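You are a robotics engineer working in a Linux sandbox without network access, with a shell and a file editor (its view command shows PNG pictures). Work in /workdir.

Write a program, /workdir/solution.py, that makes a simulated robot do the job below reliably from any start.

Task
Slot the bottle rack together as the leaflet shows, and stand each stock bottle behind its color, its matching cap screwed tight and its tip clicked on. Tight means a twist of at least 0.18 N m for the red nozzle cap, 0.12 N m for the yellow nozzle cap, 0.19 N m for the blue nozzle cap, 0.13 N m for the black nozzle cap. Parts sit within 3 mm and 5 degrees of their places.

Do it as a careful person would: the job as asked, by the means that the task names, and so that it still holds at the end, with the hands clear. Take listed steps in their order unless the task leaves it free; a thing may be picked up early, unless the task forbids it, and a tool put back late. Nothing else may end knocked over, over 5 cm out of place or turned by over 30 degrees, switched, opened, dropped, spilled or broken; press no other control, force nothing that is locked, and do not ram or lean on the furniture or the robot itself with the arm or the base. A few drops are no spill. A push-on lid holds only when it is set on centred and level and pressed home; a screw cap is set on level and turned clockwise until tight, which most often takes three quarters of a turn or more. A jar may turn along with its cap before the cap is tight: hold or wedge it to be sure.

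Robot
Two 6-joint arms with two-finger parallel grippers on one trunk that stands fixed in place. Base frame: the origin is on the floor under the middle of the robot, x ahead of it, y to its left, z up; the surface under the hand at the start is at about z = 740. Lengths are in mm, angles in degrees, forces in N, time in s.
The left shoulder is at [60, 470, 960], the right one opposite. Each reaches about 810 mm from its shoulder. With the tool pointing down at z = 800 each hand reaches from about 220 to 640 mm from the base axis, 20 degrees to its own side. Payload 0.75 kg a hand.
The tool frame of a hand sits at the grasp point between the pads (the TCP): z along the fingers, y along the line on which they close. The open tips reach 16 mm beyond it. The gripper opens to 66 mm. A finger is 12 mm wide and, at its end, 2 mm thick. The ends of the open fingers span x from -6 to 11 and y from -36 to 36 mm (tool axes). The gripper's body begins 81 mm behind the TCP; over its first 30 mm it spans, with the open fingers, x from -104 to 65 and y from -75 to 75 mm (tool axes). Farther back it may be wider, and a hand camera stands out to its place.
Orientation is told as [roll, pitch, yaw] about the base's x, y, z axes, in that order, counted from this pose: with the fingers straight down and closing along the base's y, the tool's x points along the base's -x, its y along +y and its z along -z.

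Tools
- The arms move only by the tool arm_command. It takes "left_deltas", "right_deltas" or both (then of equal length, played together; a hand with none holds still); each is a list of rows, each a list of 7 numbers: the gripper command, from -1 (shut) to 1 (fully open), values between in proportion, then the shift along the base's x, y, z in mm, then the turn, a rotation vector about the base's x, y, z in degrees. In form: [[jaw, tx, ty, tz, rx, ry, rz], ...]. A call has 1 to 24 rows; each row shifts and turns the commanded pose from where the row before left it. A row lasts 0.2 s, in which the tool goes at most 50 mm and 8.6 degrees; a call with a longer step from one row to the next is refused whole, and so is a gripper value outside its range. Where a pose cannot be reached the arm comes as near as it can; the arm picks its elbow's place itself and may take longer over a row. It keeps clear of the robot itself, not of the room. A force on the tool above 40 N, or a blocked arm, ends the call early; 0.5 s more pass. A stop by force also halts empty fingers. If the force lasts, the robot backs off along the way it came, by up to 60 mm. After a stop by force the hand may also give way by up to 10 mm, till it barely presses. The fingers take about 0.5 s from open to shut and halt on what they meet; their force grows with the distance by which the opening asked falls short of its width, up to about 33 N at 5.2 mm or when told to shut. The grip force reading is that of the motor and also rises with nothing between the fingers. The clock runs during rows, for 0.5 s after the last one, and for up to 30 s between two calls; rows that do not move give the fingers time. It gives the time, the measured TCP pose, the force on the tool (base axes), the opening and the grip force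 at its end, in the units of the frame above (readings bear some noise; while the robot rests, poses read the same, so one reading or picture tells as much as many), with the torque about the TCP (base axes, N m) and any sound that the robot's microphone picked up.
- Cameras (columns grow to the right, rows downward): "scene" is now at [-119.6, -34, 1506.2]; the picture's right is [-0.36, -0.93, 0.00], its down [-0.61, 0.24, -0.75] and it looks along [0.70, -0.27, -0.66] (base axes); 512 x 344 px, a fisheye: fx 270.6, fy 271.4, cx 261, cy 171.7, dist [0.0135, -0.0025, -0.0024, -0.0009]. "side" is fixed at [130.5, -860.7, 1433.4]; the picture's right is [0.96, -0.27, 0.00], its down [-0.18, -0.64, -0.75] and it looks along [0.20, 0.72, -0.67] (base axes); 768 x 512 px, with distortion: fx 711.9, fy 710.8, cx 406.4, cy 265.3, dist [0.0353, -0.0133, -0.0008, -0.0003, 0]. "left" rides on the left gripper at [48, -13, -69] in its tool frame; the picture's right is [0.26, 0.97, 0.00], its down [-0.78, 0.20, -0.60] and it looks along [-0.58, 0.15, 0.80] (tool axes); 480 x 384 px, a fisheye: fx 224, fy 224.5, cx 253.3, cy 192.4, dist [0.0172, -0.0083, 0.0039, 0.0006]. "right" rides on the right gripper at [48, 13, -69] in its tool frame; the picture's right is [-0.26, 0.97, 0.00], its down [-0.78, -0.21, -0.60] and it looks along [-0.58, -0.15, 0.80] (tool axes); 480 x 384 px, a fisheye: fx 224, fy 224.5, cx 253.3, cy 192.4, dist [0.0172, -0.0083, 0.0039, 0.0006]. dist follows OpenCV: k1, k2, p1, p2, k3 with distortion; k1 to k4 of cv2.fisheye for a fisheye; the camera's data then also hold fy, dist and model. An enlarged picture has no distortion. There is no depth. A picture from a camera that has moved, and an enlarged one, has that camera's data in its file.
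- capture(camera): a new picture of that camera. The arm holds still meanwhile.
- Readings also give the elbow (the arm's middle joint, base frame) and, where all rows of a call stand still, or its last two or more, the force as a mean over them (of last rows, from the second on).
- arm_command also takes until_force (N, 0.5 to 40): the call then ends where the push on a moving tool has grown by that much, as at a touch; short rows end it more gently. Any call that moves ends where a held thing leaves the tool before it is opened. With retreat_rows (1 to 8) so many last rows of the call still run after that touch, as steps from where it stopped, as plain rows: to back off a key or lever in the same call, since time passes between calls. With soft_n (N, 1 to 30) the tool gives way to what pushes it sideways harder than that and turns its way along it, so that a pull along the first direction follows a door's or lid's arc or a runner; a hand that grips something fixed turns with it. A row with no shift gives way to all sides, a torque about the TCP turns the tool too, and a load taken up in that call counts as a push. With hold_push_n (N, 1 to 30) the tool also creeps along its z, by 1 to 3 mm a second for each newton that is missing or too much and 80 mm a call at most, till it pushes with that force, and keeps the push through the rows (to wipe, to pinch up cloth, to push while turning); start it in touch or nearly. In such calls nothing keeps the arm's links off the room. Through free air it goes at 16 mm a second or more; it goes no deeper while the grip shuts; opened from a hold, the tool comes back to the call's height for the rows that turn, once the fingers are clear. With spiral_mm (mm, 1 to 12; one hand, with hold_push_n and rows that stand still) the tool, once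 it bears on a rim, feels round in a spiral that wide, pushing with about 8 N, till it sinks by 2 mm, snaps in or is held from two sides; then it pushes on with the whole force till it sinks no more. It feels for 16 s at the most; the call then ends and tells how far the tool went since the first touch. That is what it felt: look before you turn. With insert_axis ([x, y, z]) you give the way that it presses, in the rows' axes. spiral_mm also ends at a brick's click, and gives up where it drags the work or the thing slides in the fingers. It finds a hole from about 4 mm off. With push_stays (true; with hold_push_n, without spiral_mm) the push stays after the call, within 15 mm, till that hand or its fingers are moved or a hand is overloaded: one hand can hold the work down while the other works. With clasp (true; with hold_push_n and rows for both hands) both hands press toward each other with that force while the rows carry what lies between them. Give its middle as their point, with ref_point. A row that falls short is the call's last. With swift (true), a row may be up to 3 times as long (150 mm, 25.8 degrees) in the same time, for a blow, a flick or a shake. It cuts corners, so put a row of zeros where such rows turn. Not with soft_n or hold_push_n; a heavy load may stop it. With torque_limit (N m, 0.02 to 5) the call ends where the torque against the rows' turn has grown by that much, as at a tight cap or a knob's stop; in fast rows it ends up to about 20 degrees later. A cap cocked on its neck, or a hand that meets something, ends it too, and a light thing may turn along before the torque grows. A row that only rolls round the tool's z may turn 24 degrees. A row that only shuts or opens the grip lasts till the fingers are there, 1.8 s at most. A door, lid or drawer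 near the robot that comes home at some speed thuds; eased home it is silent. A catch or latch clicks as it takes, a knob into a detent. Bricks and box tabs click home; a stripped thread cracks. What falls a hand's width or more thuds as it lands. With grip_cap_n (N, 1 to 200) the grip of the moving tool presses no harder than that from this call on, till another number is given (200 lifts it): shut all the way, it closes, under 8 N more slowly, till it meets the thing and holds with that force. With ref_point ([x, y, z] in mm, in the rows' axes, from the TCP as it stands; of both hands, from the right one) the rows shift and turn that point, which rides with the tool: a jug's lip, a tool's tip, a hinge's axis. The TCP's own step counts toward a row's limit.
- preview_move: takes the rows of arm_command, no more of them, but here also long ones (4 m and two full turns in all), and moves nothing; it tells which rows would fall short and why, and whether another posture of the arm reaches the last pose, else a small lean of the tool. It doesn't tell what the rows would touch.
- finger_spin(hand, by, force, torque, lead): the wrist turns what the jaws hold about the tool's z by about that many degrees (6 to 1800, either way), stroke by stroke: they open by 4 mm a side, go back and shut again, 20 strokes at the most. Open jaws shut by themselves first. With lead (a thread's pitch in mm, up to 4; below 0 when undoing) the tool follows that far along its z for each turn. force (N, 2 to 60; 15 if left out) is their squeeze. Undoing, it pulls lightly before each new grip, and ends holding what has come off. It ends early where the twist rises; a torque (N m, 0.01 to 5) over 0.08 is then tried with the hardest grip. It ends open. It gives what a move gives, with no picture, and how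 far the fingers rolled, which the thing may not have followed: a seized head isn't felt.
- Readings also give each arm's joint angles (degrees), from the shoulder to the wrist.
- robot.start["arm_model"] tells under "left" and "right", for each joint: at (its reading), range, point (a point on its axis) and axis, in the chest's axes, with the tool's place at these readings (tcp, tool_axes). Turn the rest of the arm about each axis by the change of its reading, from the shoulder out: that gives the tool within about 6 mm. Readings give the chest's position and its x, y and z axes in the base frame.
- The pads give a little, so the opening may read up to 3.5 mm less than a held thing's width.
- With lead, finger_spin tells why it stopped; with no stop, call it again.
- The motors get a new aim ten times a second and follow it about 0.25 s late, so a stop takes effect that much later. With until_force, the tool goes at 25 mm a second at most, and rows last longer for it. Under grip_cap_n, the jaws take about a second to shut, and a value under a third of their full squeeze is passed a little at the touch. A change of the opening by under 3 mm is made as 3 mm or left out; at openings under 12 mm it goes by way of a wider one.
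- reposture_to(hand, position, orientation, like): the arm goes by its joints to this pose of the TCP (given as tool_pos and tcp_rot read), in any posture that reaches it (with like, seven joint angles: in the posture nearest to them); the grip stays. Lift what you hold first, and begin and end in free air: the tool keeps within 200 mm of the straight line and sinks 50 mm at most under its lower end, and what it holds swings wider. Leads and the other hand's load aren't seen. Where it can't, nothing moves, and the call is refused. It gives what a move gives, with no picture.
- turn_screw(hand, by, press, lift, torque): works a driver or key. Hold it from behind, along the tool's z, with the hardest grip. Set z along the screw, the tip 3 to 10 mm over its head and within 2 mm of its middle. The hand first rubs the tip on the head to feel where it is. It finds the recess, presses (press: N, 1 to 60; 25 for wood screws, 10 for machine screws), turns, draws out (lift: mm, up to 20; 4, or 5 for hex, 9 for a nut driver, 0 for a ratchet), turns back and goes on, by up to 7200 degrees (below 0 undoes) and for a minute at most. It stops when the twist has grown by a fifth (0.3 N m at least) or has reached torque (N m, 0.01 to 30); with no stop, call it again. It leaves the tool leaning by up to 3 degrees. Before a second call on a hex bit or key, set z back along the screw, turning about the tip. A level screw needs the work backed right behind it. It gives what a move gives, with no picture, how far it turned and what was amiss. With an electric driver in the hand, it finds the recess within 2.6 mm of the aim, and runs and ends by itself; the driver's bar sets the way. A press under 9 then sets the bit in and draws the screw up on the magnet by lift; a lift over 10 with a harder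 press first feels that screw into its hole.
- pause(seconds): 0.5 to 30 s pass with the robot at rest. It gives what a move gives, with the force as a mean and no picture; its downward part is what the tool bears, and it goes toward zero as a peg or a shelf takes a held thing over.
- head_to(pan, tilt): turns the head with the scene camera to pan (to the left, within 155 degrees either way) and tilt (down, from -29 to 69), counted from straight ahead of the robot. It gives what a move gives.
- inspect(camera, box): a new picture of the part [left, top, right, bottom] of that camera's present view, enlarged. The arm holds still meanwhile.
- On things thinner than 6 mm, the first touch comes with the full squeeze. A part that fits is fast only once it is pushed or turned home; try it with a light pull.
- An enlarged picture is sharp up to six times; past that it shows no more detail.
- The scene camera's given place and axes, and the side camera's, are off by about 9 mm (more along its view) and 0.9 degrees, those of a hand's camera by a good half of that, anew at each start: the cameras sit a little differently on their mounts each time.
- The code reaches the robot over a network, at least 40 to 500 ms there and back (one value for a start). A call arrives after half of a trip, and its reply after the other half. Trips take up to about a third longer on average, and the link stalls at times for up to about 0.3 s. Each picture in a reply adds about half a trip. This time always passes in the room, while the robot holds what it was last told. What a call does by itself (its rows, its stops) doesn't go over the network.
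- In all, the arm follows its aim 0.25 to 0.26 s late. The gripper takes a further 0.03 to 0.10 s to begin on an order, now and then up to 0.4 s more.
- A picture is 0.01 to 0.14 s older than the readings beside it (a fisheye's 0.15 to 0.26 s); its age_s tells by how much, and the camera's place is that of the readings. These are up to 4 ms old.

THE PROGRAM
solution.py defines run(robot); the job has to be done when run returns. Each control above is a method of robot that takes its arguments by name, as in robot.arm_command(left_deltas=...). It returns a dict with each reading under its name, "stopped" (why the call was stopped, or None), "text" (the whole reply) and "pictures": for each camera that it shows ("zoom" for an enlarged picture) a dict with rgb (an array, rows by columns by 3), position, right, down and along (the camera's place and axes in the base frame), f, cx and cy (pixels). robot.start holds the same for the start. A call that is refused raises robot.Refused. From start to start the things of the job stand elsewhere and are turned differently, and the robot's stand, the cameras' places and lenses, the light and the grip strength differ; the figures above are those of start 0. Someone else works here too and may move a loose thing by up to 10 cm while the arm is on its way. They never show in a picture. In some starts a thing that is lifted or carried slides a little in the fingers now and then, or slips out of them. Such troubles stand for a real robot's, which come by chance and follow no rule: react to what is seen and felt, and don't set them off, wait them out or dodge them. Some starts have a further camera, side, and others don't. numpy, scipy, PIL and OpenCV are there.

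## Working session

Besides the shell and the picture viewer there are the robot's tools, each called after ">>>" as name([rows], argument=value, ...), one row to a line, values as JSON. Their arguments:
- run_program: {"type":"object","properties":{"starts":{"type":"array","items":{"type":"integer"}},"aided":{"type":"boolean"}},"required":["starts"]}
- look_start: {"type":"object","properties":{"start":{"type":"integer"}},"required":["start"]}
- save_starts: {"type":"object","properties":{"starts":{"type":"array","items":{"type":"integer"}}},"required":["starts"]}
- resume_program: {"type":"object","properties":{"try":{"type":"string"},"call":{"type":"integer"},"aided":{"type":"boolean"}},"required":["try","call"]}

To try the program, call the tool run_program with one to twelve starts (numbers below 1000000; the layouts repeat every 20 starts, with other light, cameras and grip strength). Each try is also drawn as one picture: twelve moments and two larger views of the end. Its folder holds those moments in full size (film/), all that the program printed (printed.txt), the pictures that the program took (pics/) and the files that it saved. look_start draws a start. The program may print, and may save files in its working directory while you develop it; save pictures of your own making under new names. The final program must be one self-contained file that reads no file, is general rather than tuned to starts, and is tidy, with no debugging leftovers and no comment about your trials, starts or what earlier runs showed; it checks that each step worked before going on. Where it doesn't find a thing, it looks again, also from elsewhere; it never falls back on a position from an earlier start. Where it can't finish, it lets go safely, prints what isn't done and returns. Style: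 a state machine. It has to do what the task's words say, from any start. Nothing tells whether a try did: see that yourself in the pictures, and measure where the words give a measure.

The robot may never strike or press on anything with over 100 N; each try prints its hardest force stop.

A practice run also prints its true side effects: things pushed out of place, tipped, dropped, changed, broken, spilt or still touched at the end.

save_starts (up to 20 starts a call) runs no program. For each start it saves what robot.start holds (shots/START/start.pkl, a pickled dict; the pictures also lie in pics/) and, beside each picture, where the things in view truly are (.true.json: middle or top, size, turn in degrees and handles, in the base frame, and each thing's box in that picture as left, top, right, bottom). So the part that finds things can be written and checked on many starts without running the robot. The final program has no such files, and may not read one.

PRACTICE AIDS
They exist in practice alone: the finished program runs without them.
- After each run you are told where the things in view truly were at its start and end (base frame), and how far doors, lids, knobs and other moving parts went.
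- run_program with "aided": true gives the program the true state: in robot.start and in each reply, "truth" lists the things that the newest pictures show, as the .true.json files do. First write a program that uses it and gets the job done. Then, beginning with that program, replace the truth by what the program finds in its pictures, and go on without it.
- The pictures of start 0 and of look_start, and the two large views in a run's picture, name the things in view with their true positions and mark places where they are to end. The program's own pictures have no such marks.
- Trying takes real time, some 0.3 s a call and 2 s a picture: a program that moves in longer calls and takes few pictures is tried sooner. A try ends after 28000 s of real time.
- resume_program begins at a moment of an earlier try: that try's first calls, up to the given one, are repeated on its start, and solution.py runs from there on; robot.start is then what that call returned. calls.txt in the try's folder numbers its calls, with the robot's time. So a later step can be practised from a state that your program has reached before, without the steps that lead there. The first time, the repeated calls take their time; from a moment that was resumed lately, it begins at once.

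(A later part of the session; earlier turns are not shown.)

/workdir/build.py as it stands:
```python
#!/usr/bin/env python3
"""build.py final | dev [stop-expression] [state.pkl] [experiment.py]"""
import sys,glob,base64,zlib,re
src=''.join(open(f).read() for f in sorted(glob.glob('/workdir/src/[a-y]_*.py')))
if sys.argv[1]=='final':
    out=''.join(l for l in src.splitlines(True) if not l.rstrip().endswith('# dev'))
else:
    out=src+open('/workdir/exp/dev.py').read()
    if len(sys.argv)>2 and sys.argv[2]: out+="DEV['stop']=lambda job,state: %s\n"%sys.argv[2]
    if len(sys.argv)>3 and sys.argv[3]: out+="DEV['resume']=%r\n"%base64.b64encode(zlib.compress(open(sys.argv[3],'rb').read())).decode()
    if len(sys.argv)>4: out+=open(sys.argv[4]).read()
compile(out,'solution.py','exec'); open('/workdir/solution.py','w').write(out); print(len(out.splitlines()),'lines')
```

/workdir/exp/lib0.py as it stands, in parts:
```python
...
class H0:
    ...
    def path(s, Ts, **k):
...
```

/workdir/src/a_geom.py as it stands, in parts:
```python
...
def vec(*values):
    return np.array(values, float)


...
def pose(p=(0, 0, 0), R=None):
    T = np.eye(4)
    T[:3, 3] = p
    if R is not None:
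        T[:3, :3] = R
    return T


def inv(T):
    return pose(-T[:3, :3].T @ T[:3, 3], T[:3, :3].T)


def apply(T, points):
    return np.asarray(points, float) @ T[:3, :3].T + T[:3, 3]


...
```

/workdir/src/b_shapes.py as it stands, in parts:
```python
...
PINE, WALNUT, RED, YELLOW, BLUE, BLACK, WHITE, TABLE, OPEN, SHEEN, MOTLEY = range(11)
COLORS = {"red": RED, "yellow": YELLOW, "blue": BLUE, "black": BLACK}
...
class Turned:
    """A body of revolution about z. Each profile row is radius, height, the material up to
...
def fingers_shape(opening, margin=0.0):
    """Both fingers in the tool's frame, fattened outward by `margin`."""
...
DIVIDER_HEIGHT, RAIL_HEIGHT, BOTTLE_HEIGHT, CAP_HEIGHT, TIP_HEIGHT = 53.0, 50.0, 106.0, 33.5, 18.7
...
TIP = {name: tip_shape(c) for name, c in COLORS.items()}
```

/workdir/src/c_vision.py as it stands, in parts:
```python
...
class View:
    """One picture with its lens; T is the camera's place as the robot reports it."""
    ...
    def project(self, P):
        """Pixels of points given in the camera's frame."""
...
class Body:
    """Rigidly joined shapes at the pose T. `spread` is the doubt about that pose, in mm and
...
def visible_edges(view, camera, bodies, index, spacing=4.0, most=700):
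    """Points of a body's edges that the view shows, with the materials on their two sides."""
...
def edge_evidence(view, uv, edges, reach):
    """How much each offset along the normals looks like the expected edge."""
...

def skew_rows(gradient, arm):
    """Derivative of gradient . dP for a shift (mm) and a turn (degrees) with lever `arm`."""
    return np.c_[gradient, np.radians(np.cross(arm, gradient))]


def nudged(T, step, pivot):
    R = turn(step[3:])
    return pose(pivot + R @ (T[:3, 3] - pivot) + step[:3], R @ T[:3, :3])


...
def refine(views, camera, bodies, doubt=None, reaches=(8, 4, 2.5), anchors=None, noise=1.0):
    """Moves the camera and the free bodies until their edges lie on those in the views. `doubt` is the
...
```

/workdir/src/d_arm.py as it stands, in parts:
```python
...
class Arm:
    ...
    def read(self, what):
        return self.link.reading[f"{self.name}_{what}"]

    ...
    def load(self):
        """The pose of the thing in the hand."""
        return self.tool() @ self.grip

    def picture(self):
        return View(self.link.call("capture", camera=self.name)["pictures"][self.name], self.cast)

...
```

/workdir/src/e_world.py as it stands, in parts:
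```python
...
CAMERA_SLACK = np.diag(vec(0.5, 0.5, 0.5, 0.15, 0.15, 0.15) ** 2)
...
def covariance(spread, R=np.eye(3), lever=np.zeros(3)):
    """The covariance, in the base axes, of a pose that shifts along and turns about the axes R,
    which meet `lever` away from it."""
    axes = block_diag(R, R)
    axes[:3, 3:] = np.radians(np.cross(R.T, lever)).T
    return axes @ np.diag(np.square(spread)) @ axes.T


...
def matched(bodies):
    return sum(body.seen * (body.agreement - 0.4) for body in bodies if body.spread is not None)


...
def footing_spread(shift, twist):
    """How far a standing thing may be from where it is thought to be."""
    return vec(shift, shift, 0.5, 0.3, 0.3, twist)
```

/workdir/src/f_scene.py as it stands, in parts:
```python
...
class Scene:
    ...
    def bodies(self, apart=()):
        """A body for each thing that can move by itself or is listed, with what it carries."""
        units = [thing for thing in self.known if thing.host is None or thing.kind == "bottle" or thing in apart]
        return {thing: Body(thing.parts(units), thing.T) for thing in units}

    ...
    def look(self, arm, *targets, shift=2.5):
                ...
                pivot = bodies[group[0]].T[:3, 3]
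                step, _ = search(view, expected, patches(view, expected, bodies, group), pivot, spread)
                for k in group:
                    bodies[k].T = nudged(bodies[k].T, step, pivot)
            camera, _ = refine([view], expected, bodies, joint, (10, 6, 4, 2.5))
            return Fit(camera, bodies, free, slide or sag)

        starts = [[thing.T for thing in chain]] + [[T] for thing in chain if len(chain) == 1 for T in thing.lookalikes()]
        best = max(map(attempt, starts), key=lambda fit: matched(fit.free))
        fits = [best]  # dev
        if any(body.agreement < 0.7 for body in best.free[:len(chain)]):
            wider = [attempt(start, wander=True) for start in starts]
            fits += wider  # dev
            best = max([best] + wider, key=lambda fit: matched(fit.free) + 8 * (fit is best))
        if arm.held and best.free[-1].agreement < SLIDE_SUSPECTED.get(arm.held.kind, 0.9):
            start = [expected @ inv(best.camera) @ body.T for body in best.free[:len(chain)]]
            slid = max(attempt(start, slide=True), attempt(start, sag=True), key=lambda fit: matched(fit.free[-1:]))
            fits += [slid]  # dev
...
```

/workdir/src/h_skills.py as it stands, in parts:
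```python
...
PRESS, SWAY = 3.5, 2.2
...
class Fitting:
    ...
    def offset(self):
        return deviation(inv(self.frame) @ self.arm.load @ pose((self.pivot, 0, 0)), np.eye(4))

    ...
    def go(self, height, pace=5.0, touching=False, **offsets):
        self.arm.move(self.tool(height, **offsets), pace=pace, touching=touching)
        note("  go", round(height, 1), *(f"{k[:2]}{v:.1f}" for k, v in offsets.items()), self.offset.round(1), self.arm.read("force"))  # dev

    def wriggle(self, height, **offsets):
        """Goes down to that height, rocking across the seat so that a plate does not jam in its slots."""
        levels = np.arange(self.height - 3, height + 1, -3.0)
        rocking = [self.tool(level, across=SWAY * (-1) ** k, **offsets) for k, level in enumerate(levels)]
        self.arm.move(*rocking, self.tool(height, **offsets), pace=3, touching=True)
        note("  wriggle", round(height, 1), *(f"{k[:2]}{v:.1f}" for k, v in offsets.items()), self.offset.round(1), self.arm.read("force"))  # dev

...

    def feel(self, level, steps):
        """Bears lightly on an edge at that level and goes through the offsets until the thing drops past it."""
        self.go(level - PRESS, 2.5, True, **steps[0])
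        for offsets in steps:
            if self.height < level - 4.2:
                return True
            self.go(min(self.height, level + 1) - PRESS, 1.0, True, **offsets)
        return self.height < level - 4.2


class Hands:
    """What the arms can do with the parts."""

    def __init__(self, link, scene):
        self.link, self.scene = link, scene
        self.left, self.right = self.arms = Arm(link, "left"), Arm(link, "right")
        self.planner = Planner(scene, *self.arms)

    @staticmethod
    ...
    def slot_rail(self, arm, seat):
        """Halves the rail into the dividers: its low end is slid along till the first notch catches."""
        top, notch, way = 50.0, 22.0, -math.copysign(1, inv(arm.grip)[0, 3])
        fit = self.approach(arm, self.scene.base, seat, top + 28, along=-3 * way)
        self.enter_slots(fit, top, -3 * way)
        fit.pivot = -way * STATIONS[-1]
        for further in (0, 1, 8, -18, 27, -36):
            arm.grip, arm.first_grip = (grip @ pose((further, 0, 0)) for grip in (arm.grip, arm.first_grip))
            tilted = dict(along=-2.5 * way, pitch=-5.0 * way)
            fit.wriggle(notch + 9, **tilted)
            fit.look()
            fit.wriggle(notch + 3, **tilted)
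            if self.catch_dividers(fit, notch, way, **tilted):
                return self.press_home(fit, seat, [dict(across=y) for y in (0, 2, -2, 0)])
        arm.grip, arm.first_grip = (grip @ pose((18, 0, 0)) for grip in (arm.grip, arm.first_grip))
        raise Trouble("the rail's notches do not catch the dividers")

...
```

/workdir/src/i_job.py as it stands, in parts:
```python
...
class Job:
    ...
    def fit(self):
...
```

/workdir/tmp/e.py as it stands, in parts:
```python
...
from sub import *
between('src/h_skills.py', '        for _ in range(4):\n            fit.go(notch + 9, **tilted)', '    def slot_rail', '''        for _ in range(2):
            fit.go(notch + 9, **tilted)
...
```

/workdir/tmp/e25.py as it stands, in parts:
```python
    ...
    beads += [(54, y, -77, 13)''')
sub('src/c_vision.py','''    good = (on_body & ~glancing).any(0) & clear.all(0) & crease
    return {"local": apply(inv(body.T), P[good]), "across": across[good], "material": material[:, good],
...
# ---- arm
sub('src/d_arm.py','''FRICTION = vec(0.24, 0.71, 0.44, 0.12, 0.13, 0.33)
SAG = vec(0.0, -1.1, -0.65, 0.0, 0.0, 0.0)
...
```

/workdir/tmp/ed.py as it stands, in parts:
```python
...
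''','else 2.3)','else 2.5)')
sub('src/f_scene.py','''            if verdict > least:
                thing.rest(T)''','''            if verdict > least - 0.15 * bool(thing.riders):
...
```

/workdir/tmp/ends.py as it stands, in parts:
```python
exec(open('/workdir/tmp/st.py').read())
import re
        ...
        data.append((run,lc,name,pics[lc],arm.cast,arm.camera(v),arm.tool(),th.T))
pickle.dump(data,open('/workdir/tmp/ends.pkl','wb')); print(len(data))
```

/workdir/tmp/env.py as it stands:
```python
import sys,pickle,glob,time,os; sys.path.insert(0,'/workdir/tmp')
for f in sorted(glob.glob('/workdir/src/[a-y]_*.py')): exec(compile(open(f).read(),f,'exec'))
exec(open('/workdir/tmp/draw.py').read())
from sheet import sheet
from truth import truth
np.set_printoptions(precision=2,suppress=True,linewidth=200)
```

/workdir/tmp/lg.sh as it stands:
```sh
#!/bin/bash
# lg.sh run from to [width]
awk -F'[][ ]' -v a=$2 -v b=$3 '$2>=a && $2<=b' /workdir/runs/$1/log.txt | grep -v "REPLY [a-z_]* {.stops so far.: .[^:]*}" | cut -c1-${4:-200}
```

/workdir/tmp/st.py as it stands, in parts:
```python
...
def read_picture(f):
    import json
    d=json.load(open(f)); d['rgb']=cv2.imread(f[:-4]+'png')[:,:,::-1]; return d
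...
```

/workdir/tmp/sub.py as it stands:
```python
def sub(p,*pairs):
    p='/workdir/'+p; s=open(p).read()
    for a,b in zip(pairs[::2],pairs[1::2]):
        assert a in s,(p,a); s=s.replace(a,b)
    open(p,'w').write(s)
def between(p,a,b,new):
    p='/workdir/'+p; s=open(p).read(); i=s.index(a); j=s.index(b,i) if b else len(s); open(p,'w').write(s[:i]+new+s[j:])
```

View /workdir/tmp/s1.png

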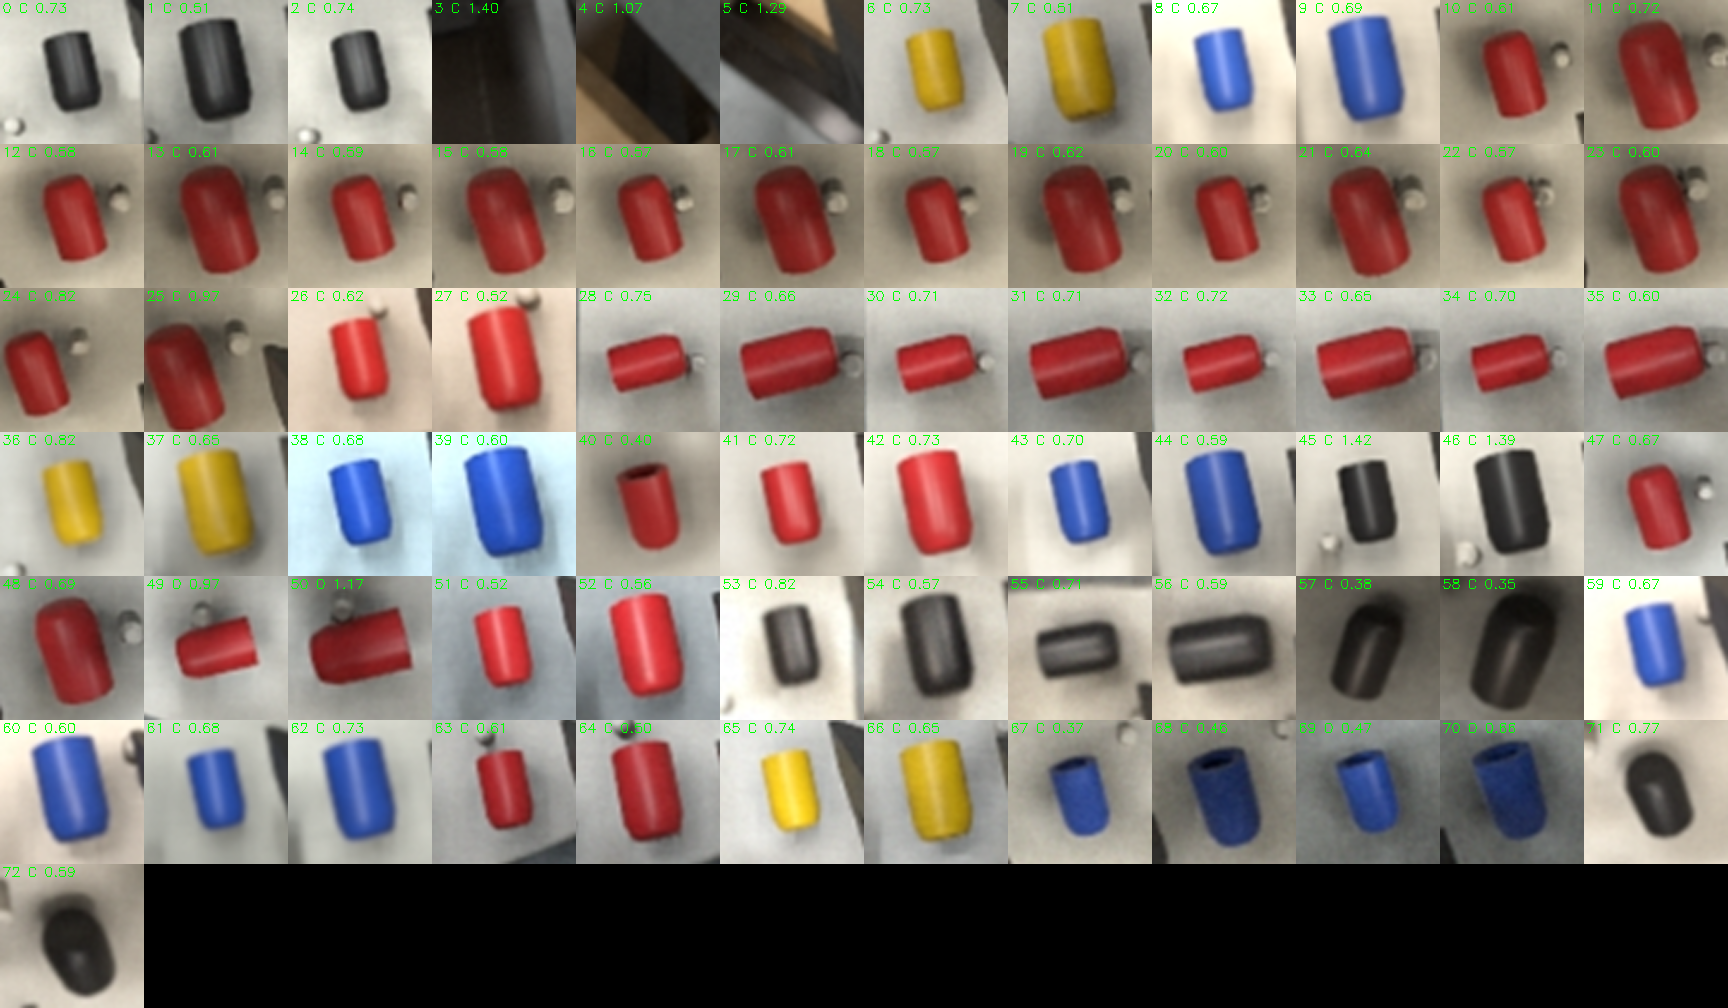

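```bash
cd /workdir && export OMP_NUM_THREADS=1 OPENBLAS_NUM_THREADS=1; cat > tmp/ends3.py <<'EOF'
exec(open('/workdir/tmp/st.py').read())
data=pickle.load(open('/workdir/tmp/ends.pkl','rb'))
def bored(c,r=3.4,top=0):
    return Turned(c, [(0, 12, c, 0), (r, 12, c, 0), (r, 0, c, 1), (6.25, 0, c, 1), (6.25, 15, c, 0), (5.6, 17, c, 0), (4.2, TIP_HEIGHT - 0.2, c, top),
                      (0, TIP_HEIGHT, c, 0)], [(6.25, TIP_HEIGHT)], step=0.5)
def fine(v,c,bodies):
    e=visible_edges(v,c,bodies,0,spacing=1.5)
    if not len(e['local']): return 0
    uv=v.project(apply(inv(c)@bodies[0].T,e['local'])); s,p=edge_evidence(v,uv,e,3)
    return float((np.exp(-.5*(p/0.6)**2)*(s>0.1)).max(1).mean())
rows=[]
for k,(run,lc,name,f,cast,cam,tool,T) in enumerate(data):
    if k in (3,4,5): continue
    v=View(read_picture(f),cast); col=name.split()[0]; row=[]
    fing=Body(fingers_shape(30,1.0),tool,rides=True)
    for shape in (TIP[col],bored(COLORS[col])):
        mid=apply(T,shape.middle); out=[]
        for U in (T,nudged(T,vec(0,0,0,0,0,180),mid)):
            b=Body(shape,U,np.ones(6)); c,_=refine([v],cam,[b,fing],block_diag(2*CAMERA_SLACK,covariance(footing_spread(3,2))),(10,6,4,2.5)); out.append((matched([b]),fine(v,c,[b,fing])))
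        row+=[out[0][0]-out[1][0],100*(out[0][1]-out[1][1])]
    rows.append('%2d %-6s %5.1f %4.0f | %5.1f %4.0f'%(k,col,*row))
for k in range(18): print('    '.join(rows[k::18]))
EOF
python3 tmp/ends3.py
```

```text
 0 black    3.0   23 |   2.9   38    21 red      1.8   36 |   6.0   45    39 blue     6.2   24 |   3.8   39    57 black    2.0   24 |   0.0   42
 1 black   -0.2   21 |   1.9   40    22 red      3.8   33 |   1.4   41    40 red     -3.4   -8 |  -3.6    1    58 black    3.6   15 |   2.0   30
 2 black    3.0   21 |   2.1   46    23 red      5.4   35 |   4.0   43    41 red      5.4   26 |   1.4   32    59 blue     4.6   21 |   2.2   37
 6 yellow   3.0   26 |   4.4   45    24 red     -4.8   -8 | -16.6  -44    42 red     10.4   28 |   7.6   43    60 blue     6.4   29 |   4.4   44
 7 yellow   3.8   33 |  -0.4   37    25 red      1.2   -1 |   3.0   -2    43 blue     2.2   25 |   2.4   40    61 blue     3.4   30 |   0.6   29
 8 blue     7.0   23 |   5.0   34    26 red      3.8   22 |   0.8   33    44 blue     6.4   29 |   1.2   41    62 blue     4.2   25 |   0.6   46
 9 blue     7.8   21 |   4.6   42    27 red      3.8   24 |   3.8   43    45 black    4.3   32 |   1.2   29    63 red      3.2   26 |   2.2   31
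10 red      6.8   30 |   4.0   42    28 red      0.4   21 |   3.2   30    46 black    7.4   26 |   3.0   48    64 red      4.4   27 |   3.8   42
11 red      6.4   41 |   6.6   46    29 red      7.0   31 |   3.4   34    47 red      5.4   35 |   5.4   45    65 yellow   5.0   25 |   1.4   27
12 red      5.6   38 |   4.4   48    30 red     -0.6   24 |   2.8   33    48 red      6.4   36 |   6.0   43    66 yellow   9.8   28 |   4.8   44
13 red      8.8   42 |   8.6   44    31 red      3.4   27 |   5.4   27    49 red      3.0   11 |   4.4   22    67 blue     0.2   -6 |  -2.0    4
14 red      3.8   36 |   3.4   43    32 red      3.4   25 |   3.8   33    50 red      3.4   11 |   3.6   21    68 blue     0.4  -10 |  -1.4   -6
15 red      3.4   38 |   1.0   45    33 red      4.6   29 |   3.4   31    51 red      4.4   25 |  -0.0   29    69 blue     3.8   19 |   5.6   -1
16 red      2.6   35 |   3.0   41    34 red      3.4   23 |   5.2   32    52 red      7.0   32 |   1.8   41    70 blue     6.2   12 |   6.4    3
17 red      5.8   35 |   8.6   42    35 red      4.8   30 |   5.0   30    53 black    2.8   16 |   2.7   34    71 black    2.6   20 |  -1.6   33
18 red      5.2   34 |   2.4   44    36 yellow   3.4   22 |   2.8   38    54 black   -0.8   23 |   4.5   40    72 black   -1.6    5 |   5.0   49
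19 red      0.8   34 |   1.6   37    37 yellow   5.8   25 |   2.6   39    55 black    3.6   20 |   1.6   39
20 red      3.8   38 |   5.4   44    38 blue     2.2   22 |   1.8   34    56 black    0.8   19 |   3.3   39
```

```bash
cd /workdir && export OMP_NUM_THREADS=1 OPENBLAS_NUM_THREADS=1; python3 - <<'EOF'
s=open('tmp/ends3.py').read()
s=s.replace("for shape in (TIP[col],bored(COLORS[col])):","for shape in (plain_tip(COLORS[col]),bored(COLORS[col],3.4),bored(COLORS[col],4.0)):")
s=s.replace("[(0, 12, c, 0), (r, 12, c, 0), (r, 0, c, 1)","[(0, 12, MOTLEY, 0), (r, 12, MOTLEY, 0), (r, 0, c, 1)")
s=s.replace("def fine","""def plain_tip(c):
    return Turned(c, [(0, 0, c, 0), (6.25, 0, c, 1), (6.25, 15, c, 0), (5.6, 17, c, 0), (4.2, TIP_HEIGHT - 0.2, c, 0), (0, TIP_HEIGHT, c, 0)], [(6.25, TIP_HEIGHT)], step=0.5)
def fine""")
s=s.replace("'%2d %-6s %5.1f %4.0f | %5.1f %4.0f'","'%2d %-6s %4.1f %3.0f|%4.1f %3.0f|%4.1f %3.0f'")
open('tmp/ends3.py','w').write(s)
EOF
python3 tmp/ends3.py
```

```text
 0 black   2.2  34| 4.9  38| 3.9  34    21 red     5.4  38| 5.0  45| 7.2  45    39 blue    1.8  33| 5.8  40| 0.6  30    57 black   1.4  25| 2.0  42| 3.4  45
 1 black   3.0  33| 2.6  41| 0.6  37    22 red     2.6  34| 0.4  39| 0.2  44    40 red    -3.4  -6|-3.6   0|-4.8  -0    58 black   6.2  19|-1.0  33| 2.8  41
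 2 black   2.6  36| 3.3  45| 6.5  37    23 red     4.4  38| 3.0  45| 6.8  43    41 red     2.0  39| 1.4  32| 3.8  31    59 blue    3.8  36| 3.2  36| 4.8  32
 6 yellow  2.6  36| 3.4  43| 5.6  36    24 red    -17.4 -52| 2.4  -2|20.9  81    42 red     7.4  41| 8.6  41| 9.0  37    60 blue    6.0  39| 4.4  44| 1.6  38
 7 yellow  2.0  36| 2.3  39| 2.0  40    25 red     1.0  -1| 5.0  -1| 2.6  -1    43 blue    1.8  35| 1.4  38| 4.6  27    61 blue    3.0  39| 0.6  29| 3.8  27
 8 blue    4.6  35| 5.0  34| 0.8  31    26 red     3.6  32| 1.8  32| 4.2  27    44 blue    6.6  39| 4.2  41| 2.0  41    62 blue    2.8  40| 2.6  44| 5.2  33
 9 blue    4.4  32| 4.6  42| 5.0  31    27 red     7.0  37| 3.8  44| 2.6  40    45 black   4.5  40| 1.2  29| 1.0  32    63 red     2.4  37| 2.2  31| 2.2  34
10 red     3.6  35| 4.0  42| 0.8  43    28 red     1.2  29| 3.2  30| 3.2  34    46 black   4.2  36| 3.0  48| 3.4  38    64 red     2.4  38| 2.8  42| 2.8  36
11 red     7.0  42| 8.6  44| 8.1  46    29 red     3.2  41| 3.4  34| 4.0  33    47 red     3.6  38| 4.7  45| 1.8  49    65 yellow  2.2  30| 2.4  27| 1.6  29
12 red     4.0  38| 3.4  44| 5.8  45    30 red     1.2  31| 2.8  33| 1.8  34    48 red     4.6  35| 5.6  42| 5.1  46    66 yellow  6.0  36| 3.8  42| 7.8  35
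13 red     6.4  39| 5.6  42| 6.8  42    31 red     4.0  37| 5.4  27| 4.8  29    49 red     3.8  13| 4.4  22| 5.0  19    67 blue   -0.4  -3|-2.0   3|-3.2   2
14 red     3.2  37| 1.4  42|-0.8  45    32 red     2.2  33| 3.8  33| 2.2  36    50 red     5.8  14| 3.6  21| 8.2  24    68 blue   -1.6  -7|-1.4  -6|-3.0  -1
15 red     5.4  36| 3.0  45| 7.4  47    33 red     5.2  35| 3.4  31| 2.4  30    51 red     1.0  28| 1.0  30| 0.8  25    69 blue    6.0  16| 5.6  -1| 9.2   7
16 red     3.0  36| 3.0  40| 1.8  44    34 red     2.2  32| 5.2  32| 3.4  37    52 red     6.0  39| 2.8  42| 2.0  39    70 blue    5.6  13| 6.4   5| 9.0   4
17 red     2.4  34| 6.6  42| 1.8  37    35 red     2.4  38| 5.0  30| 6.0  28    53 black   3.0  26| 2.3  34| 3.9  27    71 black   0.8  25|-2.6  34|-0.2  32
18 red     4.2  34| 2.4  42| 3.2  44    36 yellow  2.0  35| 2.8  38| 5.8  32    54 black   3.0  32| 3.2  39|-0.3  46    72 black  -2.2   6| 5.0  48|-1.6  14
19 red     3.4  33| 2.6  33|-0.2  38    37 yellow  6.6  34| 3.6  44| 5.9  33    55 black   3.6  30| 3.3  40| 6.3  31
20 red     4.6  38| 2.4  43| 1.2  47    38 blue    2.0  36| 1.8  34| 2.8  33    56 black  -0.2  32| 1.0  37| 0.3  41
```

```bash
cd /workdir && cat > tmp/p1.py <<'EOF'
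import sys; sys.path.insert(0, 'tmp')
from sub import *
sub('src/c_vision.py', '''def skew_rows(''', '''def snugness(view, camera, bodies, index):
    """How finely a body's edges lie on those in the view, from 0 to 1."""
    edges = visible_edges(view, camera, bodies, index, spacing=1.5)
    if not len(edges["local"]):
        return 0.0
    score, place = edge_evidence(view, view.project(apply(inv(camera) @ bodies[index].T, edges["local"])), edges, 3)
    return float((np.exp(-0.5 * (place / 0.6) ** 2) * (score > 0.1)).max(1).mean())


def skew_rows(''')
sub('src/f_scene.py', '''        best = max(map(attempt, starts), key=lambda fit: matched(fit.free))
''', '''        best = max(map(attempt, starts), key=lambda fit: len(starts) > 1 and matched(fit.free) + 60 * snugness(view, fit.camera, fit.bodies, 0))
''')
EOF
python3 tmp/p1.py; tmp/lg.sh 034_start200 972 1000 210 | grep -v "BIAS\|REPLY"; echo; tmp/lg.sh 034_start212 160 204 170 | grep -v "REPLY" | awk 'NR<24 || /look|RECOVER|BIAS/'
```

```text
[972 1499]   press 4 [ 0.5 -0.3  4.3 -0.3 -0.1  0.1] [-0.9, -3.3, 9.3]
[973 1500]    TEXT ['heard: snap']
[973 1500]   press 8 [-0.5  0.2 -0.1 -0.2  0.5  0. ] [-3.5, -5.2, 9.6]
[977 1506] STATE CHECK click the blue tip on 
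[978 1506]   look base 0.80/219 [-0.2 -0.   0.4  0.1  0.   0. ] | blue bottle 0.72/39 [-0.2 -0.5  0.5 -0.2  0.3  0. ] | blue cap 0.84/57 [ 0.4  0.1  0.2 -0.6  0.4  0. ] | blue tip 0.90/29 [ 0.6  0.3  0.2 -3.   
[978 1506] check blue tip [-0.   0.1  0.1] 2.8
[978 1506] STATE CHOOSE  
[978 1506] STATE EXAMINE click the black tip on 
[980 1510] spot black tip [(0.71, [216.0, -259.0, 754.0], 0)]
[981 1510]   look black tip 1.00/28 [ 0.1 -0.1  0.1 -0.  -0.   0.1] [17]
[981 1510] STATE TAKE click the black tip on 
[981 1510] plan black tip 0 right 12.7 12.5 [ 38.  40. 106.  18.  78.  14.] [ 82.  51.  54. -46.  76.  96.] 45
[983 1513]   look black tip 0.93/29 [-1.2  0.1 -0.1 -0.   0.   0.1] [15]
[985 1515]   look black tip 0.91/34 [-0.1 -0.3 -0.2 -0.  -0.  -0. ] [17]
[989 1519] STATE RECOVER click the black tip on the right hand is held up by something
[992 1524] STATE CHOOSE  
[992 1524] STATE TAKE click the black tip on 
[992 1524] plan black tip 8 right 30.9 18.7 [ 46.  19. 131.  11.  42. 114.] [52. 49. 72.  1. 61.  7.] 90
[994 1531]   look black tip 0.90/30 [ 0.4 -0.7 -0.1 -0.  -0.  -0.1] [15]
[996 1533]   look black tip 0.89/37 [-0.4 -0.1  0.  -0.   0.   0.1] [18]
[999 1536]   shut black tip 18.3 32.9

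[160 351]   go 46.7 al-6.0 ac-6.0 ro6.0 [-7.8 -1.1 50.1  6.4 -0.4  0.2] [8.5, -8.3, -1.1]
[161 352]   go 46.6 al-6.0 ac-7.5 ro6.0 [-8.1 -1.4 50.   6.4 -0.4  0.3] [7.4, -4.9, -2.6]
[162 354]   go 46.5 al-6.0 ac-9.0 ro6.0 [-8.5 -2.2 50.1  6.5 -0.2  0.4] [9.4, -7.9, -1.9]
[163 356]   go 62.0 al-6.0 ac1.5 ro6.0 [-6.4 -0.8 60.6  5.9 -0.  -0.2] [-1.8, 0.4, -4.5]
[164 356]   look base 0.96/666 [-1.8  0.7 -0.1 -0.2 -0.2 -0.2] | HELD 0.97/87 [-0.2 -0.3  0.4 -0.1 -0.3  0. ] [422]
[164 356]   BIAS divider [ 0.9 -0.1  0.9] [ 0.6 -0.1  1.3]
[164 356]   hover [-5.8  1.3 60.6  5.9 -0.2  0.1]
[165 359]   go 49.5 al-6.0 ac1.5 ro6.0 [-5.4  2.4 52.8  6.1 -0.3 -0.1] [1.9, -2.8, 7.5]
[166 360]   go 49.3 al-6.0 ac1.5 ro6.0 [-5.3  2.6 52.8  6.2 -0.3 -0.1] [1.7, -1.9, 8.0]
[167 362]   go 49.3 al-6.0 ac0.0 ro6.0 [-5.2  2.5 53.   6.2 -0.4 -0.1] [6.2, -6.7, -2.4]
[168 363]   go 49.5 al-6.0 ac-1.5 ro6.0 [-7.   0.3 51.7  6.  -0.2 -0.1] [7.1, -6.8, -2.5]
[169 365]   go 48.2 al-6.0 ac-3.0 ro6.0 [-7.1 -0.4 50.5  6.1 -0.2 -0. ] [7.7, -8.0, -2.2]
[170 367]   go 47.0 al-6.0 ac-4.5 ro6.0 [-7.3 -0.4 50.2  6.3 -0.3  0.3] [7.9, -7.9, -3.0]
[171 368]   go 46.7 al-6.0 ac-6.0 ro6.0 [-7.4 -0.5 50.3  6.4 -0.3  0.4] [8.0, -8.3, -2.9]
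[172 370]   go 46.8 al-6.0 ac-7.5 ro6.0 [-8.1 -1.6 50.7  6.5 -0.3  0.5] [9.7, -7.7, -1.9]
[173 371]   go 47.2 al-6.0 ac-9.0 ro6.0 [-8.7 -2.8 51.2  6.5 -0.3  0.5] [7.7, -6.8, -2.1]
[174 373]   go 62.0 al-6.0 ac1.5 ro6.0 [-6.5  1.2 62.9  6.1  0.  -0.2] [-6.2, 7.1, 0.0]
[175 373]   look base 0.95/667 [-2.1  0.6 -0.1 -0.1 -0.3 -0.3] | HELD 0.96/89 [-0.1 -0.3  0.5 -0.1 -0.2  0.1] [417]
[175 373]   BIAS divider [-0.3  0.7  0. ] [-0.6  0.7  0.6]
[179 379]   hover [-5.6  1.  60.5  5.7 -0.3 -0.1]
[180 381]   go 49.5 al-6.0 ac1.5 ro6.0 [-6.2  3.6 52.9  6.4 -0.1 -0.1] [2.0, -1.8, 6.9]
[181 382]   go 49.4 al-6.0 ac1.5 ro6.0 [-6.   3.8 52.9  6.5 -0.1 -0.1] [2.5, -2.5, 6.0]
[182 384]   go 49.4 al-6.0 ac0.0 ro6.0 [-6.2  3.2 52.9  6.5 -0.2  0. ] [6.8, -7.4, -2.4]
[190 395]   look base 0.96/667 [-0.1 -0.4 -0.1 -0.2 -0.3 -0.1] | HELD 0.98/87 [-0.3 -0.4  0.3  0.1 -0.3 -0. ] [420]
[190 395]   BIAS divider [0.7 0.1 0.3] [ 0.4 -0.   0.6]
[200 411] STATE RECOVER slot in divider 3 the divider does not enter its slot
[204 416]   look base 0.93/686 [-3.3  1.  -0.3 -0.1 -0.3 -0.5] | HELD 0.93/86 [ 0.  -0.3  0.2 -0.2  0.   0. ] [409]
[204 416]   BIAS divider [ 0.5 -0.   0.5] [0.1 0.  0.7]
```

```bash
cd /workdir && tmp/lg.sh 034_start203 245 420 150 | grep -v "REPLY" | awk 'NR<44 || /look|STATE|BIAS/' | cut -c1-150
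```

```text
[247 422]   shut rail 5.0 25.1
[249 425] STATE FIT slot in the rail 
[251 430]   look base 0.88/343 [ 0.5 -0.1  0.6  0.2 -0.1 -0.2] | HELD 0.83/98 [ 0.3  0.  -0.6  0.3 -0.1 -0.1] [207]
[251 430]   BIAS rail [-0.3  0.2  0.3] [ 0.1  0.1 -0.4]
[252 432]   go 59.0 al3.0 ac1.5 ro6.0 [ 3.6  2.7 59.   5.7  0.1 -0.5] [5.6, -11.3, -2.3]
[253 432]   look base 0.87/339 [-0.  -0.3  0.6  0.1 -0.1 -0. ] | HELD 0.77/97 [ 0.2  0.1 -0.6  0.2 -0.2 -0.1] [195]
[253 432]   BIAS rail [-0.3  0.4 -0.2] [-0.1  0.2 -0.8]
[254 434]   hover [ 3.6  0.9 56.6  5.4 -0.1 -0.1]
[255 436]   go 46.5 al3.0 ac1.5 ro6.0 [ 2.9  2.7 49.5  5.9  0.1 -0. ] [0.9, -1.3, 7.6]
[256 437]   go 46.0 al3.0 ac1.5 ro6.0 [ 2.7  2.7 49.4  5.9  0.1 -0. ] [-1.2, 1.2, 6.7]
[257 438]   go 45.9 al3.0 ac0.0 ro6.0 [ 2.6  2.7 49.5  6.2  0.1  0.1] [4.9, -8.8, 0.2]
[258 439]   go 46.0 al3.0 ac-1.5 ro6.0 [ 2.1 -0.5 47.4  6.   0.2  0.2] [5.3, -10.2, -2.3]
[259 441]   go 43.9 al3.0 ac-3.0 ro6.0 [ 1.8 -0.1 46.3  6.3  0.2  0.2] [5.5, -10.9, -2.8]
[260 442]   go 42.8 al3.0 ac-4.5 ro6.0 [ 2.1 -0.5 45.9  6.7  0.1  0.2] [5.4, -11.8, -2.3]
[261 443]   go 42.4 al3.0 ac-6.0 ro6.0 [ 1.6 -2.1 46.5  6.8  0.2  0.2] [4.3, -10.1, -1.9]
[262 444]   go 43.0 al3.0 ac-7.5 ro6.0 [ 1.9 -2.7 46.5  7.1  0.1  0.2] [7.1, -11.9, -2.0]
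[263 446]   go 43.0 al3.0 ac-9.0 ro6.0 [ 2.  -4.3 46.7  7.1  0.1  0.1] [6.9, -11.8, -3.0]
[264 447]   go 59.0 al3.0 ac1.5 ro6.0 [ 3.3  0.9 58.4  5.8 -0.1  0.1] [-5.8, 9.8, 0.1]
[265 447]   look base 0.89/329 [-2.   3.7  0.6  0.1 -0.1 -0.3] | HELD 0.84/94 [ 0.3  0.1 -0.6  0.2  0.2  0. ] [204]
[265 447]   BIAS rail [ 0.1  0.3 -0.6] [ 0.3  0.1 -1.2]
[266 449]   go 59.0 al3.0 ac1.5 ro6.0 [ 3.4  2.4 58.7  6.3  0.1 -0.3] [4.9, -10.7, -3.4]
[267 449]   look base 0.90/341 [-0.1  0.2  0.9  0.  -0.1  0. ] | HELD 0.79/95 [ 0.7  0.2 -0.6  0.   0.2 -0. ] [207]
[267 449]   BIAS rail [ 0.4  0.6 -0.7] [ 0.9  0.4 -1.3]
[268 450]   hover [ 3.   1.3 57.1  6.  -0.  -0. ]
[269 452]   go 46.5 al3.0 ac1.5 ro6.0 [ 2.9  3.  49.2  6.3 -0.  -0.1] [0.4, -1.7, 6.2]
[270 453]   go 45.7 al3.0 ac1.5 ro6.0 [ 2.9  3.1 49.2  6.3 -0.  -0.1] [0.3, -1.8, 7.9]
[271 454]   go 45.7 al3.0 ac0.0 ro6.0 [ 2.8  2.1 49.1  6.1 -0.  -0.2] [3.9, -10.0, -2.0]
[272 456]   go 45.6 al3.0 ac-1.5 ro6.0 [ 3.1  0.4 47.8  6.1 -0.  -0.2] [6.0, -10.0, -2.9]
[273 457]   go 44.3 al3.0 ac-3.0 ro6.0 [ 3.   0.5 47.5  6.4 -0.  -0.2] [5.5, -9.3, -1.9]
[274 458]   go 44.0 al3.0 ac-4.5 ro6.0 [ 2.4 -0.2 47.6  6.8 -0.  -0.2] [6.0, -11.7, -2.6]
[275 459]   go 44.1 al3.0 ac-6.0 ro6.0 [ 2.6 -1.7 47.7  6.8 -0.  -0.2] [4.5, -9.5, -2.2]
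[276 460]   go 44.2 al3.0 ac-7.5 ro6.0 [ 2.3 -2.8 49.1  6.9 -0.  -0.3] [6.0, -10.9, -1.5]
[277 462]   go 45.6 al3.0 ac-9.0 ro6.0 [ 1.6 -6.4 48.3  6.5  0.1 -0.2] [5.7, -9.4, -2.1]
[278 463]   go 59.0 al3.0 ac1.5 ro6.0 [ 2.7  0.3 57.9  5.7 -0.1 -0.1] [-4.5, 9.7, -0.1]
[279 463]   look base 0.84/332 [-1.   0.7  1.   0.  -0.2 -0.3] | HELD 0.83/98 [ 0.8  0.3 -0.6 -0.   0.2 -0.1] [189]
[279 463]   BIAS rail [-0.3  0.4 -0.3] [ 0.4  0.2 -1. ]
[279 463]   hover [ 2.1  1.5 57.9  5.8 -0.1  0.2]
[280 466]   go 46.5 al3.0 ac1.5 ro6.0 [ 1.8  1.9 48.5  6.1  0.1  0.1] [0.8, -0.8, 4.9]
[281 467]   go 45.0 al3.0 ac1.5 ro6.0 [ 1.9  2.3 48.4  6.2  0.1 -0. ] [1.1, -0.3, 6.5]
[282 468]   go 44.9 al3.0 ac0.0 ro6.0 [ 3.   0.8 45.7  6.1 -0.2 -0.2] [5.2, -9.4, -3.1]
[283 470]   go 44.7 al3.0 [ 2.4 -0.6 44.4  0.2  0.1 -0.1] [-5.2, 11.0, 0.7]
[284 472]   wriggle 31.0 al2.5 pi5.0 [ 1.8 -0.1 30.3 -0.1  5.2  0. ] [-4.4, 10.7, 0.0]
[285 472]   look base 0.82/300 [-0.1 -0.   0.5 -0.1 -0.  -0.1] | HELD 0.82/97 [ 0.6  0.1 -0.7  0.2  0.3 -0.1] [166]
[285 472]   BIAS rail [ 1.3 -0.4 -0.1] [ 1.7 -0.5 -0.9]
[302 498]   look base 0.83/302 [ 0.6  0.4  0.6 -0.2  0.1 -0.3] | HELD 0.82/95 [ 1.5  0.1 -1.   0.2  0.8 -0.1] [170]
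[302 498]   BIAS rail [ 0.7 -0.5 -0.3] [ 1.7 -0.7 -1.4]
[319 524]   look base 0.82/287 [ 1.8 -0.4  0.7 -0.  -0.2  0.1] | HELD 0.77/102 [ 0.9 -0.2 -1.6  0.6  1.1 -0.1] [157]
[319 524]   BIAS rail [ 8.9 -0.2 -1.1] [ 9.2 -0.2 -2.8]
[336 551]   look base 0.79/286 [ 0.3 -1.1  0.6  0.2 -0.  -0.2] | HELD 0.73/96 [ 1.8  0.6 -1.9 -0.   1.2  0.1] [144]
[336 551]   BIAS rail [-9.3  0.3  0.7] [-8.2 -0.2 -1.3]
[353 577]   look base 0.87/290 [ 0.4 -1.7  0.6 -0.1 -0.   0.5] | HELD 0.78/99 [ 0.   0.3 -1.8 -0.   0.8 -0. ] [174]
[353 577]   BIAS rail [19.4  0.  -2.5] [18.9 -0.3 -4.3]
[370 605]   look base 0.75/279 [ 0.5 -2.3  0.8 -0.1 -0.1  0.7] | HELD 0.83/95 [-0.   0.  -2.1  0.4  0.5 -0.2] [138]
[370 605]   BIAS rail [-16.8   0.5   0.3] [-17.2   0.3  -1.8]
[385 628] STATE RECOVER slot in the rail the rail's notches do not catch the dividers
[387 631] STATE FIT slot in the rail 
[389 632]   look base 0.91/342 [ 0.8 -2.5  0.5  0.2 -0.1  0.3] | HELD 0.86/97 [ 0.7  0.2 -2.2  0.2  0.6 -0.3] [219]
[389 632]   BIAS rail [ 0.6  0.4 -0.7] [ 1.1  0.2 -2.9]
[391 635]   look base 0.87/321 [ 0.   0.   0.7  0.2  0.  -0. ] | HELD 0.89/95 [ 0.9  0.  -2.3  0.4  0.9 -0.3] [198]
[391 635]   BIAS rail [ 0.8  0.  -1. ] [ 1.3  0.1 -3.3]
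[397 643]   look base 0.84/301 [-0.5 -0.   0.2  0.1  0.1 -0.2] | HELD 0.77/97 [ 0.5  0.2 -2.   0.4  0.4 -0.1] [169]
[397 643]   BIAS rail [0.1 0.4 0.3] [ 0.3  0.  -1.8]
[414 669]   look base 0.79/300 [ 0.2 -0.2  0.6  0.  -0.2  0.2] | HELD 0.81/98 [ 2.   0.3 -2.6  0.2  1.4 -0.3] [158]
[414 669]   BIAS rail [ 0.6  0.6 -0.8] [ 1.8  0.2 -3.4]
```

```bash
cd /workdir && tmp/lg.sh 034_start203 285 318 130 | grep -v "REPLY\|BIAS\|look" | cut -c1-130; echo; tmp/lg.sh 034_start203 396 440 130 | grep -v "REPLY\|BIAS\|look" | cut -c1-130 | tail -26; for f in runs/034_*/log.txt runs/029_*/log.txt; do echo -n "$(grep -c 'wriggle 31' $f) "; done
```

```text
[286 475]   wriggle 25.0 al2.5 pi5.0 [ 2.9  1.7 26.9  0.1  4.8  0.3] [4.7, -11.4, -2.9]
[287 476]   go 18.5 al2.5 pi5.0 [ 2.2  2.4 21.2  0.2  4.9  0.4] [1.5, -2.7, 4.0]
[288 478]   go 18.5 al-2.0 pi5.0 [-1.4  1.1 19.9  0.2  4.9  0.1] [4.6, -9.2, -3.3]
[289 480]   go 18.5 al-5.0 pi5.0 [-1.6  0.7 20.   0.3  4.8 -0.1] [4.0, -11.3, -2.5]
[290 481]   go 18.5 al-8.0 pi5.0 [-2.   0.7 20.2  0.3  4.7 -0.2] [2.4, -10.6, -3.4]
[291 483]   go 13.0 al-3.0 pi3.0 [-5.3  1.  16.7  0.   3.5  0.2] [-1.2, 2.2, 8.8]
[292 484]   go 13.0 al-3.0 pi1.0 [-3.9  1.6 19.5  0.2  1.1 -0. ] [0.1, -1.5, 14.3]
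[293 485]   go 16.5 al-2.0 [-3.4  1.9 21.5  0.2  0.  -0.1] [0.3, 0.2, -2.8]
[294 486]   go 17.5 al-2.0 [-3.3  1.9 21.8  0.3  0.   0. ] [1.0, -1.2, -3.1]
[295 487]   go 17.5 al-0.0 [-2.9  2.  21.9  0.3 -0.   0.1] [1.8, -1.5, -3.0]
[296 489]   go 17.5 al3.0 [-0.8  2.1 22.2  0.3 -0.   0.3] [3.8, -3.2, -2.4]
[297 490]   go 17.5 al6.0 [ 1.4  2.4 22.7  0.3  0.1  0.3] [1.6, 1.6, -3.1]
[298 492]   go 17.5 al-0.0 [ 0.6  2.2 23.   0.3 -0.   0.2] [-1.7, 2.2, -3.0]
[299 494]   go 17.5 al-3.0 [-0.3  0.7 20.   0.3 -0.4 -0.2] [1.3, -3.8, -2.1]
[300 496]   go 16.5 al-6.0 [-0.5  0.6 16.3  0.2 -0.4 -0.2] [-3.4, 1.3, 1.5]
[301 498]   wriggle 31.0 al2.5 pi5.0 [ 1.7  0.2 31.3  0.   4.7  0.3] [-0.2, 1.8, -4.7]
[303 501]   wriggle 25.0 al2.5 pi5.0 [ 3.   1.8 26.1  0.1  4.8  0.3] [5.5, -11.7, -3.1]
[304 502]   go 18.5 al2.5 pi5.0 [ 2.   0.6 20.2  0.2  5.   0.3] [0.4, -0.8, 2.1]
[305 504]   go 18.5 al-2.0 pi5.0 [-0.4 -0.3 19.9 -0.   4.8 -0. ] [2.5, -5.8, -4.0]
[306 506]   go 18.5 al-5.0 pi5.0 [-1.7 -0.4 20.  -0.   4.8 -0.2] [1.3, -6.6, -3.1]
[307 507]   go 18.5 al-8.0 pi5.0 [-6.4  0.2 20.5  0.   4.7 -0.2] [4.2, -11.0, -1.9]
[308 509]   go 13.0 al-3.0 pi3.0 [-7.   0.3 16.2  0.2  3.3  0.1] [-2.4, 5.7, 7.0]
[309 510]   go 13.0 al-3.0 pi1.0 [-5.6  1.2 19.3  0.3  1.2  0.1] [-1.5, 2.5, 12.4]
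[310 511]   go 16.5 al-2.0 [-3.9  1.3 21.7  0.4  0.1  0.1] [-4.5, 6.6, -3.0]
[311 512]   go 17.5 al-2.0 [-3.7  1.2 22.   0.3 -0.   0.2] [-2.1, 1.8, -4.1]
[312 513]   go 17.5 al-0.0 [-3.5  1.6 22.5  0.4 -0.   0.2] [1.0, 1.1, -2.3]
[313 515]   go 17.5 al3.0 [-0.7  1.7 22.7  0.4 -0.   0.3] [0.7, 0.7, -2.6]
[314 516]   go 17.5 al6.0 [ 1.5  1.8 22.7  0.4  0.   0.4] [2.0, -0.5, -2.9]
[315 518]   go 17.5 al-0.0 [ 1.1  2.2 23.   0.5 -0.1  0.1] [0.1, -0.1, -2.1]
[316 520]   go 17.5 al-3.0 [-0.1  2.4 23.1  0.5 -0.2  0. ] [-0.8, -1.6, -2.3]
[317 522]   go 17.5 al-6.0 [-0.5  2.4 23.4  0.5 -0.3 -0.3] [-3.4, 0.2, -3.1]
[318 524]   wriggle 31.0 al2.5 pi5.0 [ 1.1  1.7 31.8 -0.1  4.8  0.4] [0.8, 0.9, -6.8]

[406 657]   go 17.5 al-2.0 [-1.9  1.1 21.5  0.2  0.3 -0.1] [-0.6, 0.5, -2.8]
[407 658]   go 17.5 al-0.0 [-1.3  1.1 21.7  0.2  0.3 -0.1] [0.9, 0.2, -3.3]
[408 660]   go 17.5 al3.0 [ 2.5  1.2 21.8  0.2  0.3  0. ] [0.2, 2.4, -2.7]
[409 661]   go 17.5 al6.0 [ 3.4  1.4 21.2  0.2  0.1  0.1] [-3.1, 10.3, 3.8]
[410 663]   go 17.5 al-0.0 [ 3.4  1.5 21.   0.1 -0.1 -0.1] [-3.1, 3.2, 8.3]
[411 665]   go 17.5 al-3.0 [ 2.9  1.6 21.   0.5 -0.3 -0.2] [1.9, -7.1, -1.9]
[412 666]   go 17.5 al-6.0 [-3.8  1.1 20.9  0.4 -0.2  0.1] [1.3, -1.2, -1.4]
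[413 669]   wriggle 31.0 al2.5 pi5.0 [ 1.6  0.8 31.  -0.   5.   0.4] [1.7, -1.5, -5.4]
[415 671]   wriggle 25.0 al2.5 pi5.0 [ 2.6  1.2 27.7  0.   4.9  0.2] [4.5, -10.0, -2.4]
[416 673]   go 18.5 al2.5 pi5.0 [ 2.4  0.1 19.3 -0.2  4.7  0.4] [-2.3, 4.0, 3.2]
[417 674]   go 18.5 al-2.0 pi5.0 [-1.4 -0.  19.3 -0.2  4.8  0.1] [2.1, -5.0, -3.9]
[418 676]   go 18.5 al-5.0 pi5.0 [-2.1  0.  18.9  0.   4.8 -0.1] [5.1, -11.5, -2.3]
[419 678]   go 18.5 al-8.0 pi5.0 [-2.2 -0.4 19.1  0.   4.7 -0.3] [2.7, -12.6, -2.9]
[420 679]   go 13.0 al-3.0 pi3.0 [-1.2 -0.8 12.4 -0.   2.8 -0.4] [-0.7, -1.8, 1.6]
[421 680]   go 13.0 al-3.0 pi1.0 [-1.1  0.1 12.1 -0.   1.  -0.2] [0.0, -2.3, 2.3]
[422 682]   go 16.5 al-2.0 [-1.  -0.1 16.6 -0.4  0.2 -0.2] [-1.2, -0.5, -4.8]
[423 683]   go 13.1 al-2.0 [-0.6  0.4 11.9 -0.2 -0.2 -0.1] [-0.2, -2.1, 2.6]
[424 684]   go 10.9 [-0.7  0.4 11.3 -0.1 -0.2 -0.1] [3.6, -6.8, -3.3]
[426 686]   go 5.1 al0.6 ac0.0 [ 1.3  0.7  4.5  0.1 -0.3  0.3] [-2.5, 7.0, 2.2]
[427 688]   go -1.5 al0.7 ac0.0 [ 1.4  0.7 -0.4  0.3 -0.1  0.2] [0.5, -2.0, 4.1]
[431 692] STATE CHECK slot in the rail 
[432 692] check rail [-0.  -0.2  2.5] 0.6
[434 696] check rail [-0.4 -0.4 -0.1] 0.1
[434 696] STATE CHOOSE  
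[434 696] STATE TAKE stand the red bottle in the rack 
[434 696] plan red bottle 0 right 7.3 46.8 [  17.   51.   57.   15.   92. -141.] [55. 49. 60.  1. 47. -8.] 25
5 1 8 1 1 1 4 1 1 1 1 1 2 1 12 2 0 1 4 1 0 1 1 8 
```

```bash
cd /workdir && cat > tmp/p1.py <<'EOF'
import sys; sys.path.insert(0, 'tmp')
from sub import *
between('src/h_skills.py', '''    def feel(self, level, steps):''', '''class Hands''', '''    def feel(self, level, steps):
        """Bears lightly on an edge at that level and goes through the offsets until the thing drops past it.
        Where it only dips, it is straightened and rocked further down."""
        self.go(level - PRESS, 2.5, True, **steps[0])
        borne, past = self.height, level - 4.2
        for offsets in steps:
            if self.height >= past:
                self.go(min(self.height, level + 1) - PRESS, 1.0, True, **offsets)
            if past <= self.height < borne - 1.8:
                self.wriggle(self.height - 7.5, along=self.offset[0])
                borne = self.height
        return self.height < past


''')
sub('src/h_skills.py', '''        for further in (0, 1, 8, -18, 27, -36):
            arm.grip, arm.first_grip = (grip @ pose((further, 0, 0)) for grip in (arm.grip, arm.first_grip))
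''', '''        for further in (0, 0, 5, -10, 5, 10, -20):
            arm.suppose_slid(further)
''', '''        arm.grip, arm.first_grip = (grip @ pose((18, 0, 0)) for grip in (arm.grip, arm.first_grip))
''', '''        arm.suppose_slid(10)
''',
'''        """Halves the rail into the dividers: its low end is slid along till the first notch catches."""''',
'''        """Halves the rail into the dividers: its low end is slid along till the first notch catches.
        The camera can't tell whether the rail has slid lengthwise in the fingers, so later tries suppose so."""''')
sub('src/d_arm.py', '''    def picture(self):
''', '''    def suppose_slid(self, way):
        """Takes the thing in the hand to sit that much further along its own x."""
        self.grip, self.first_grip = (grip @ pose((way, 0, 0)) for grip in (self.grip, self.first_grip))

    def picture(self):
''')
EOF
python3 tmp/p1.py; ls runs/034_start200 | grep -v "^o\|^state"; ./build.py dev "state.name=='CHOOSE' and job.scene.rail.fast" runs/034_start200/state_0240.pkl
```

```text
calls.txt
film
film.png
log.txt
moves.pkl
pics
printed.txt
solution.py
2781 lines
```

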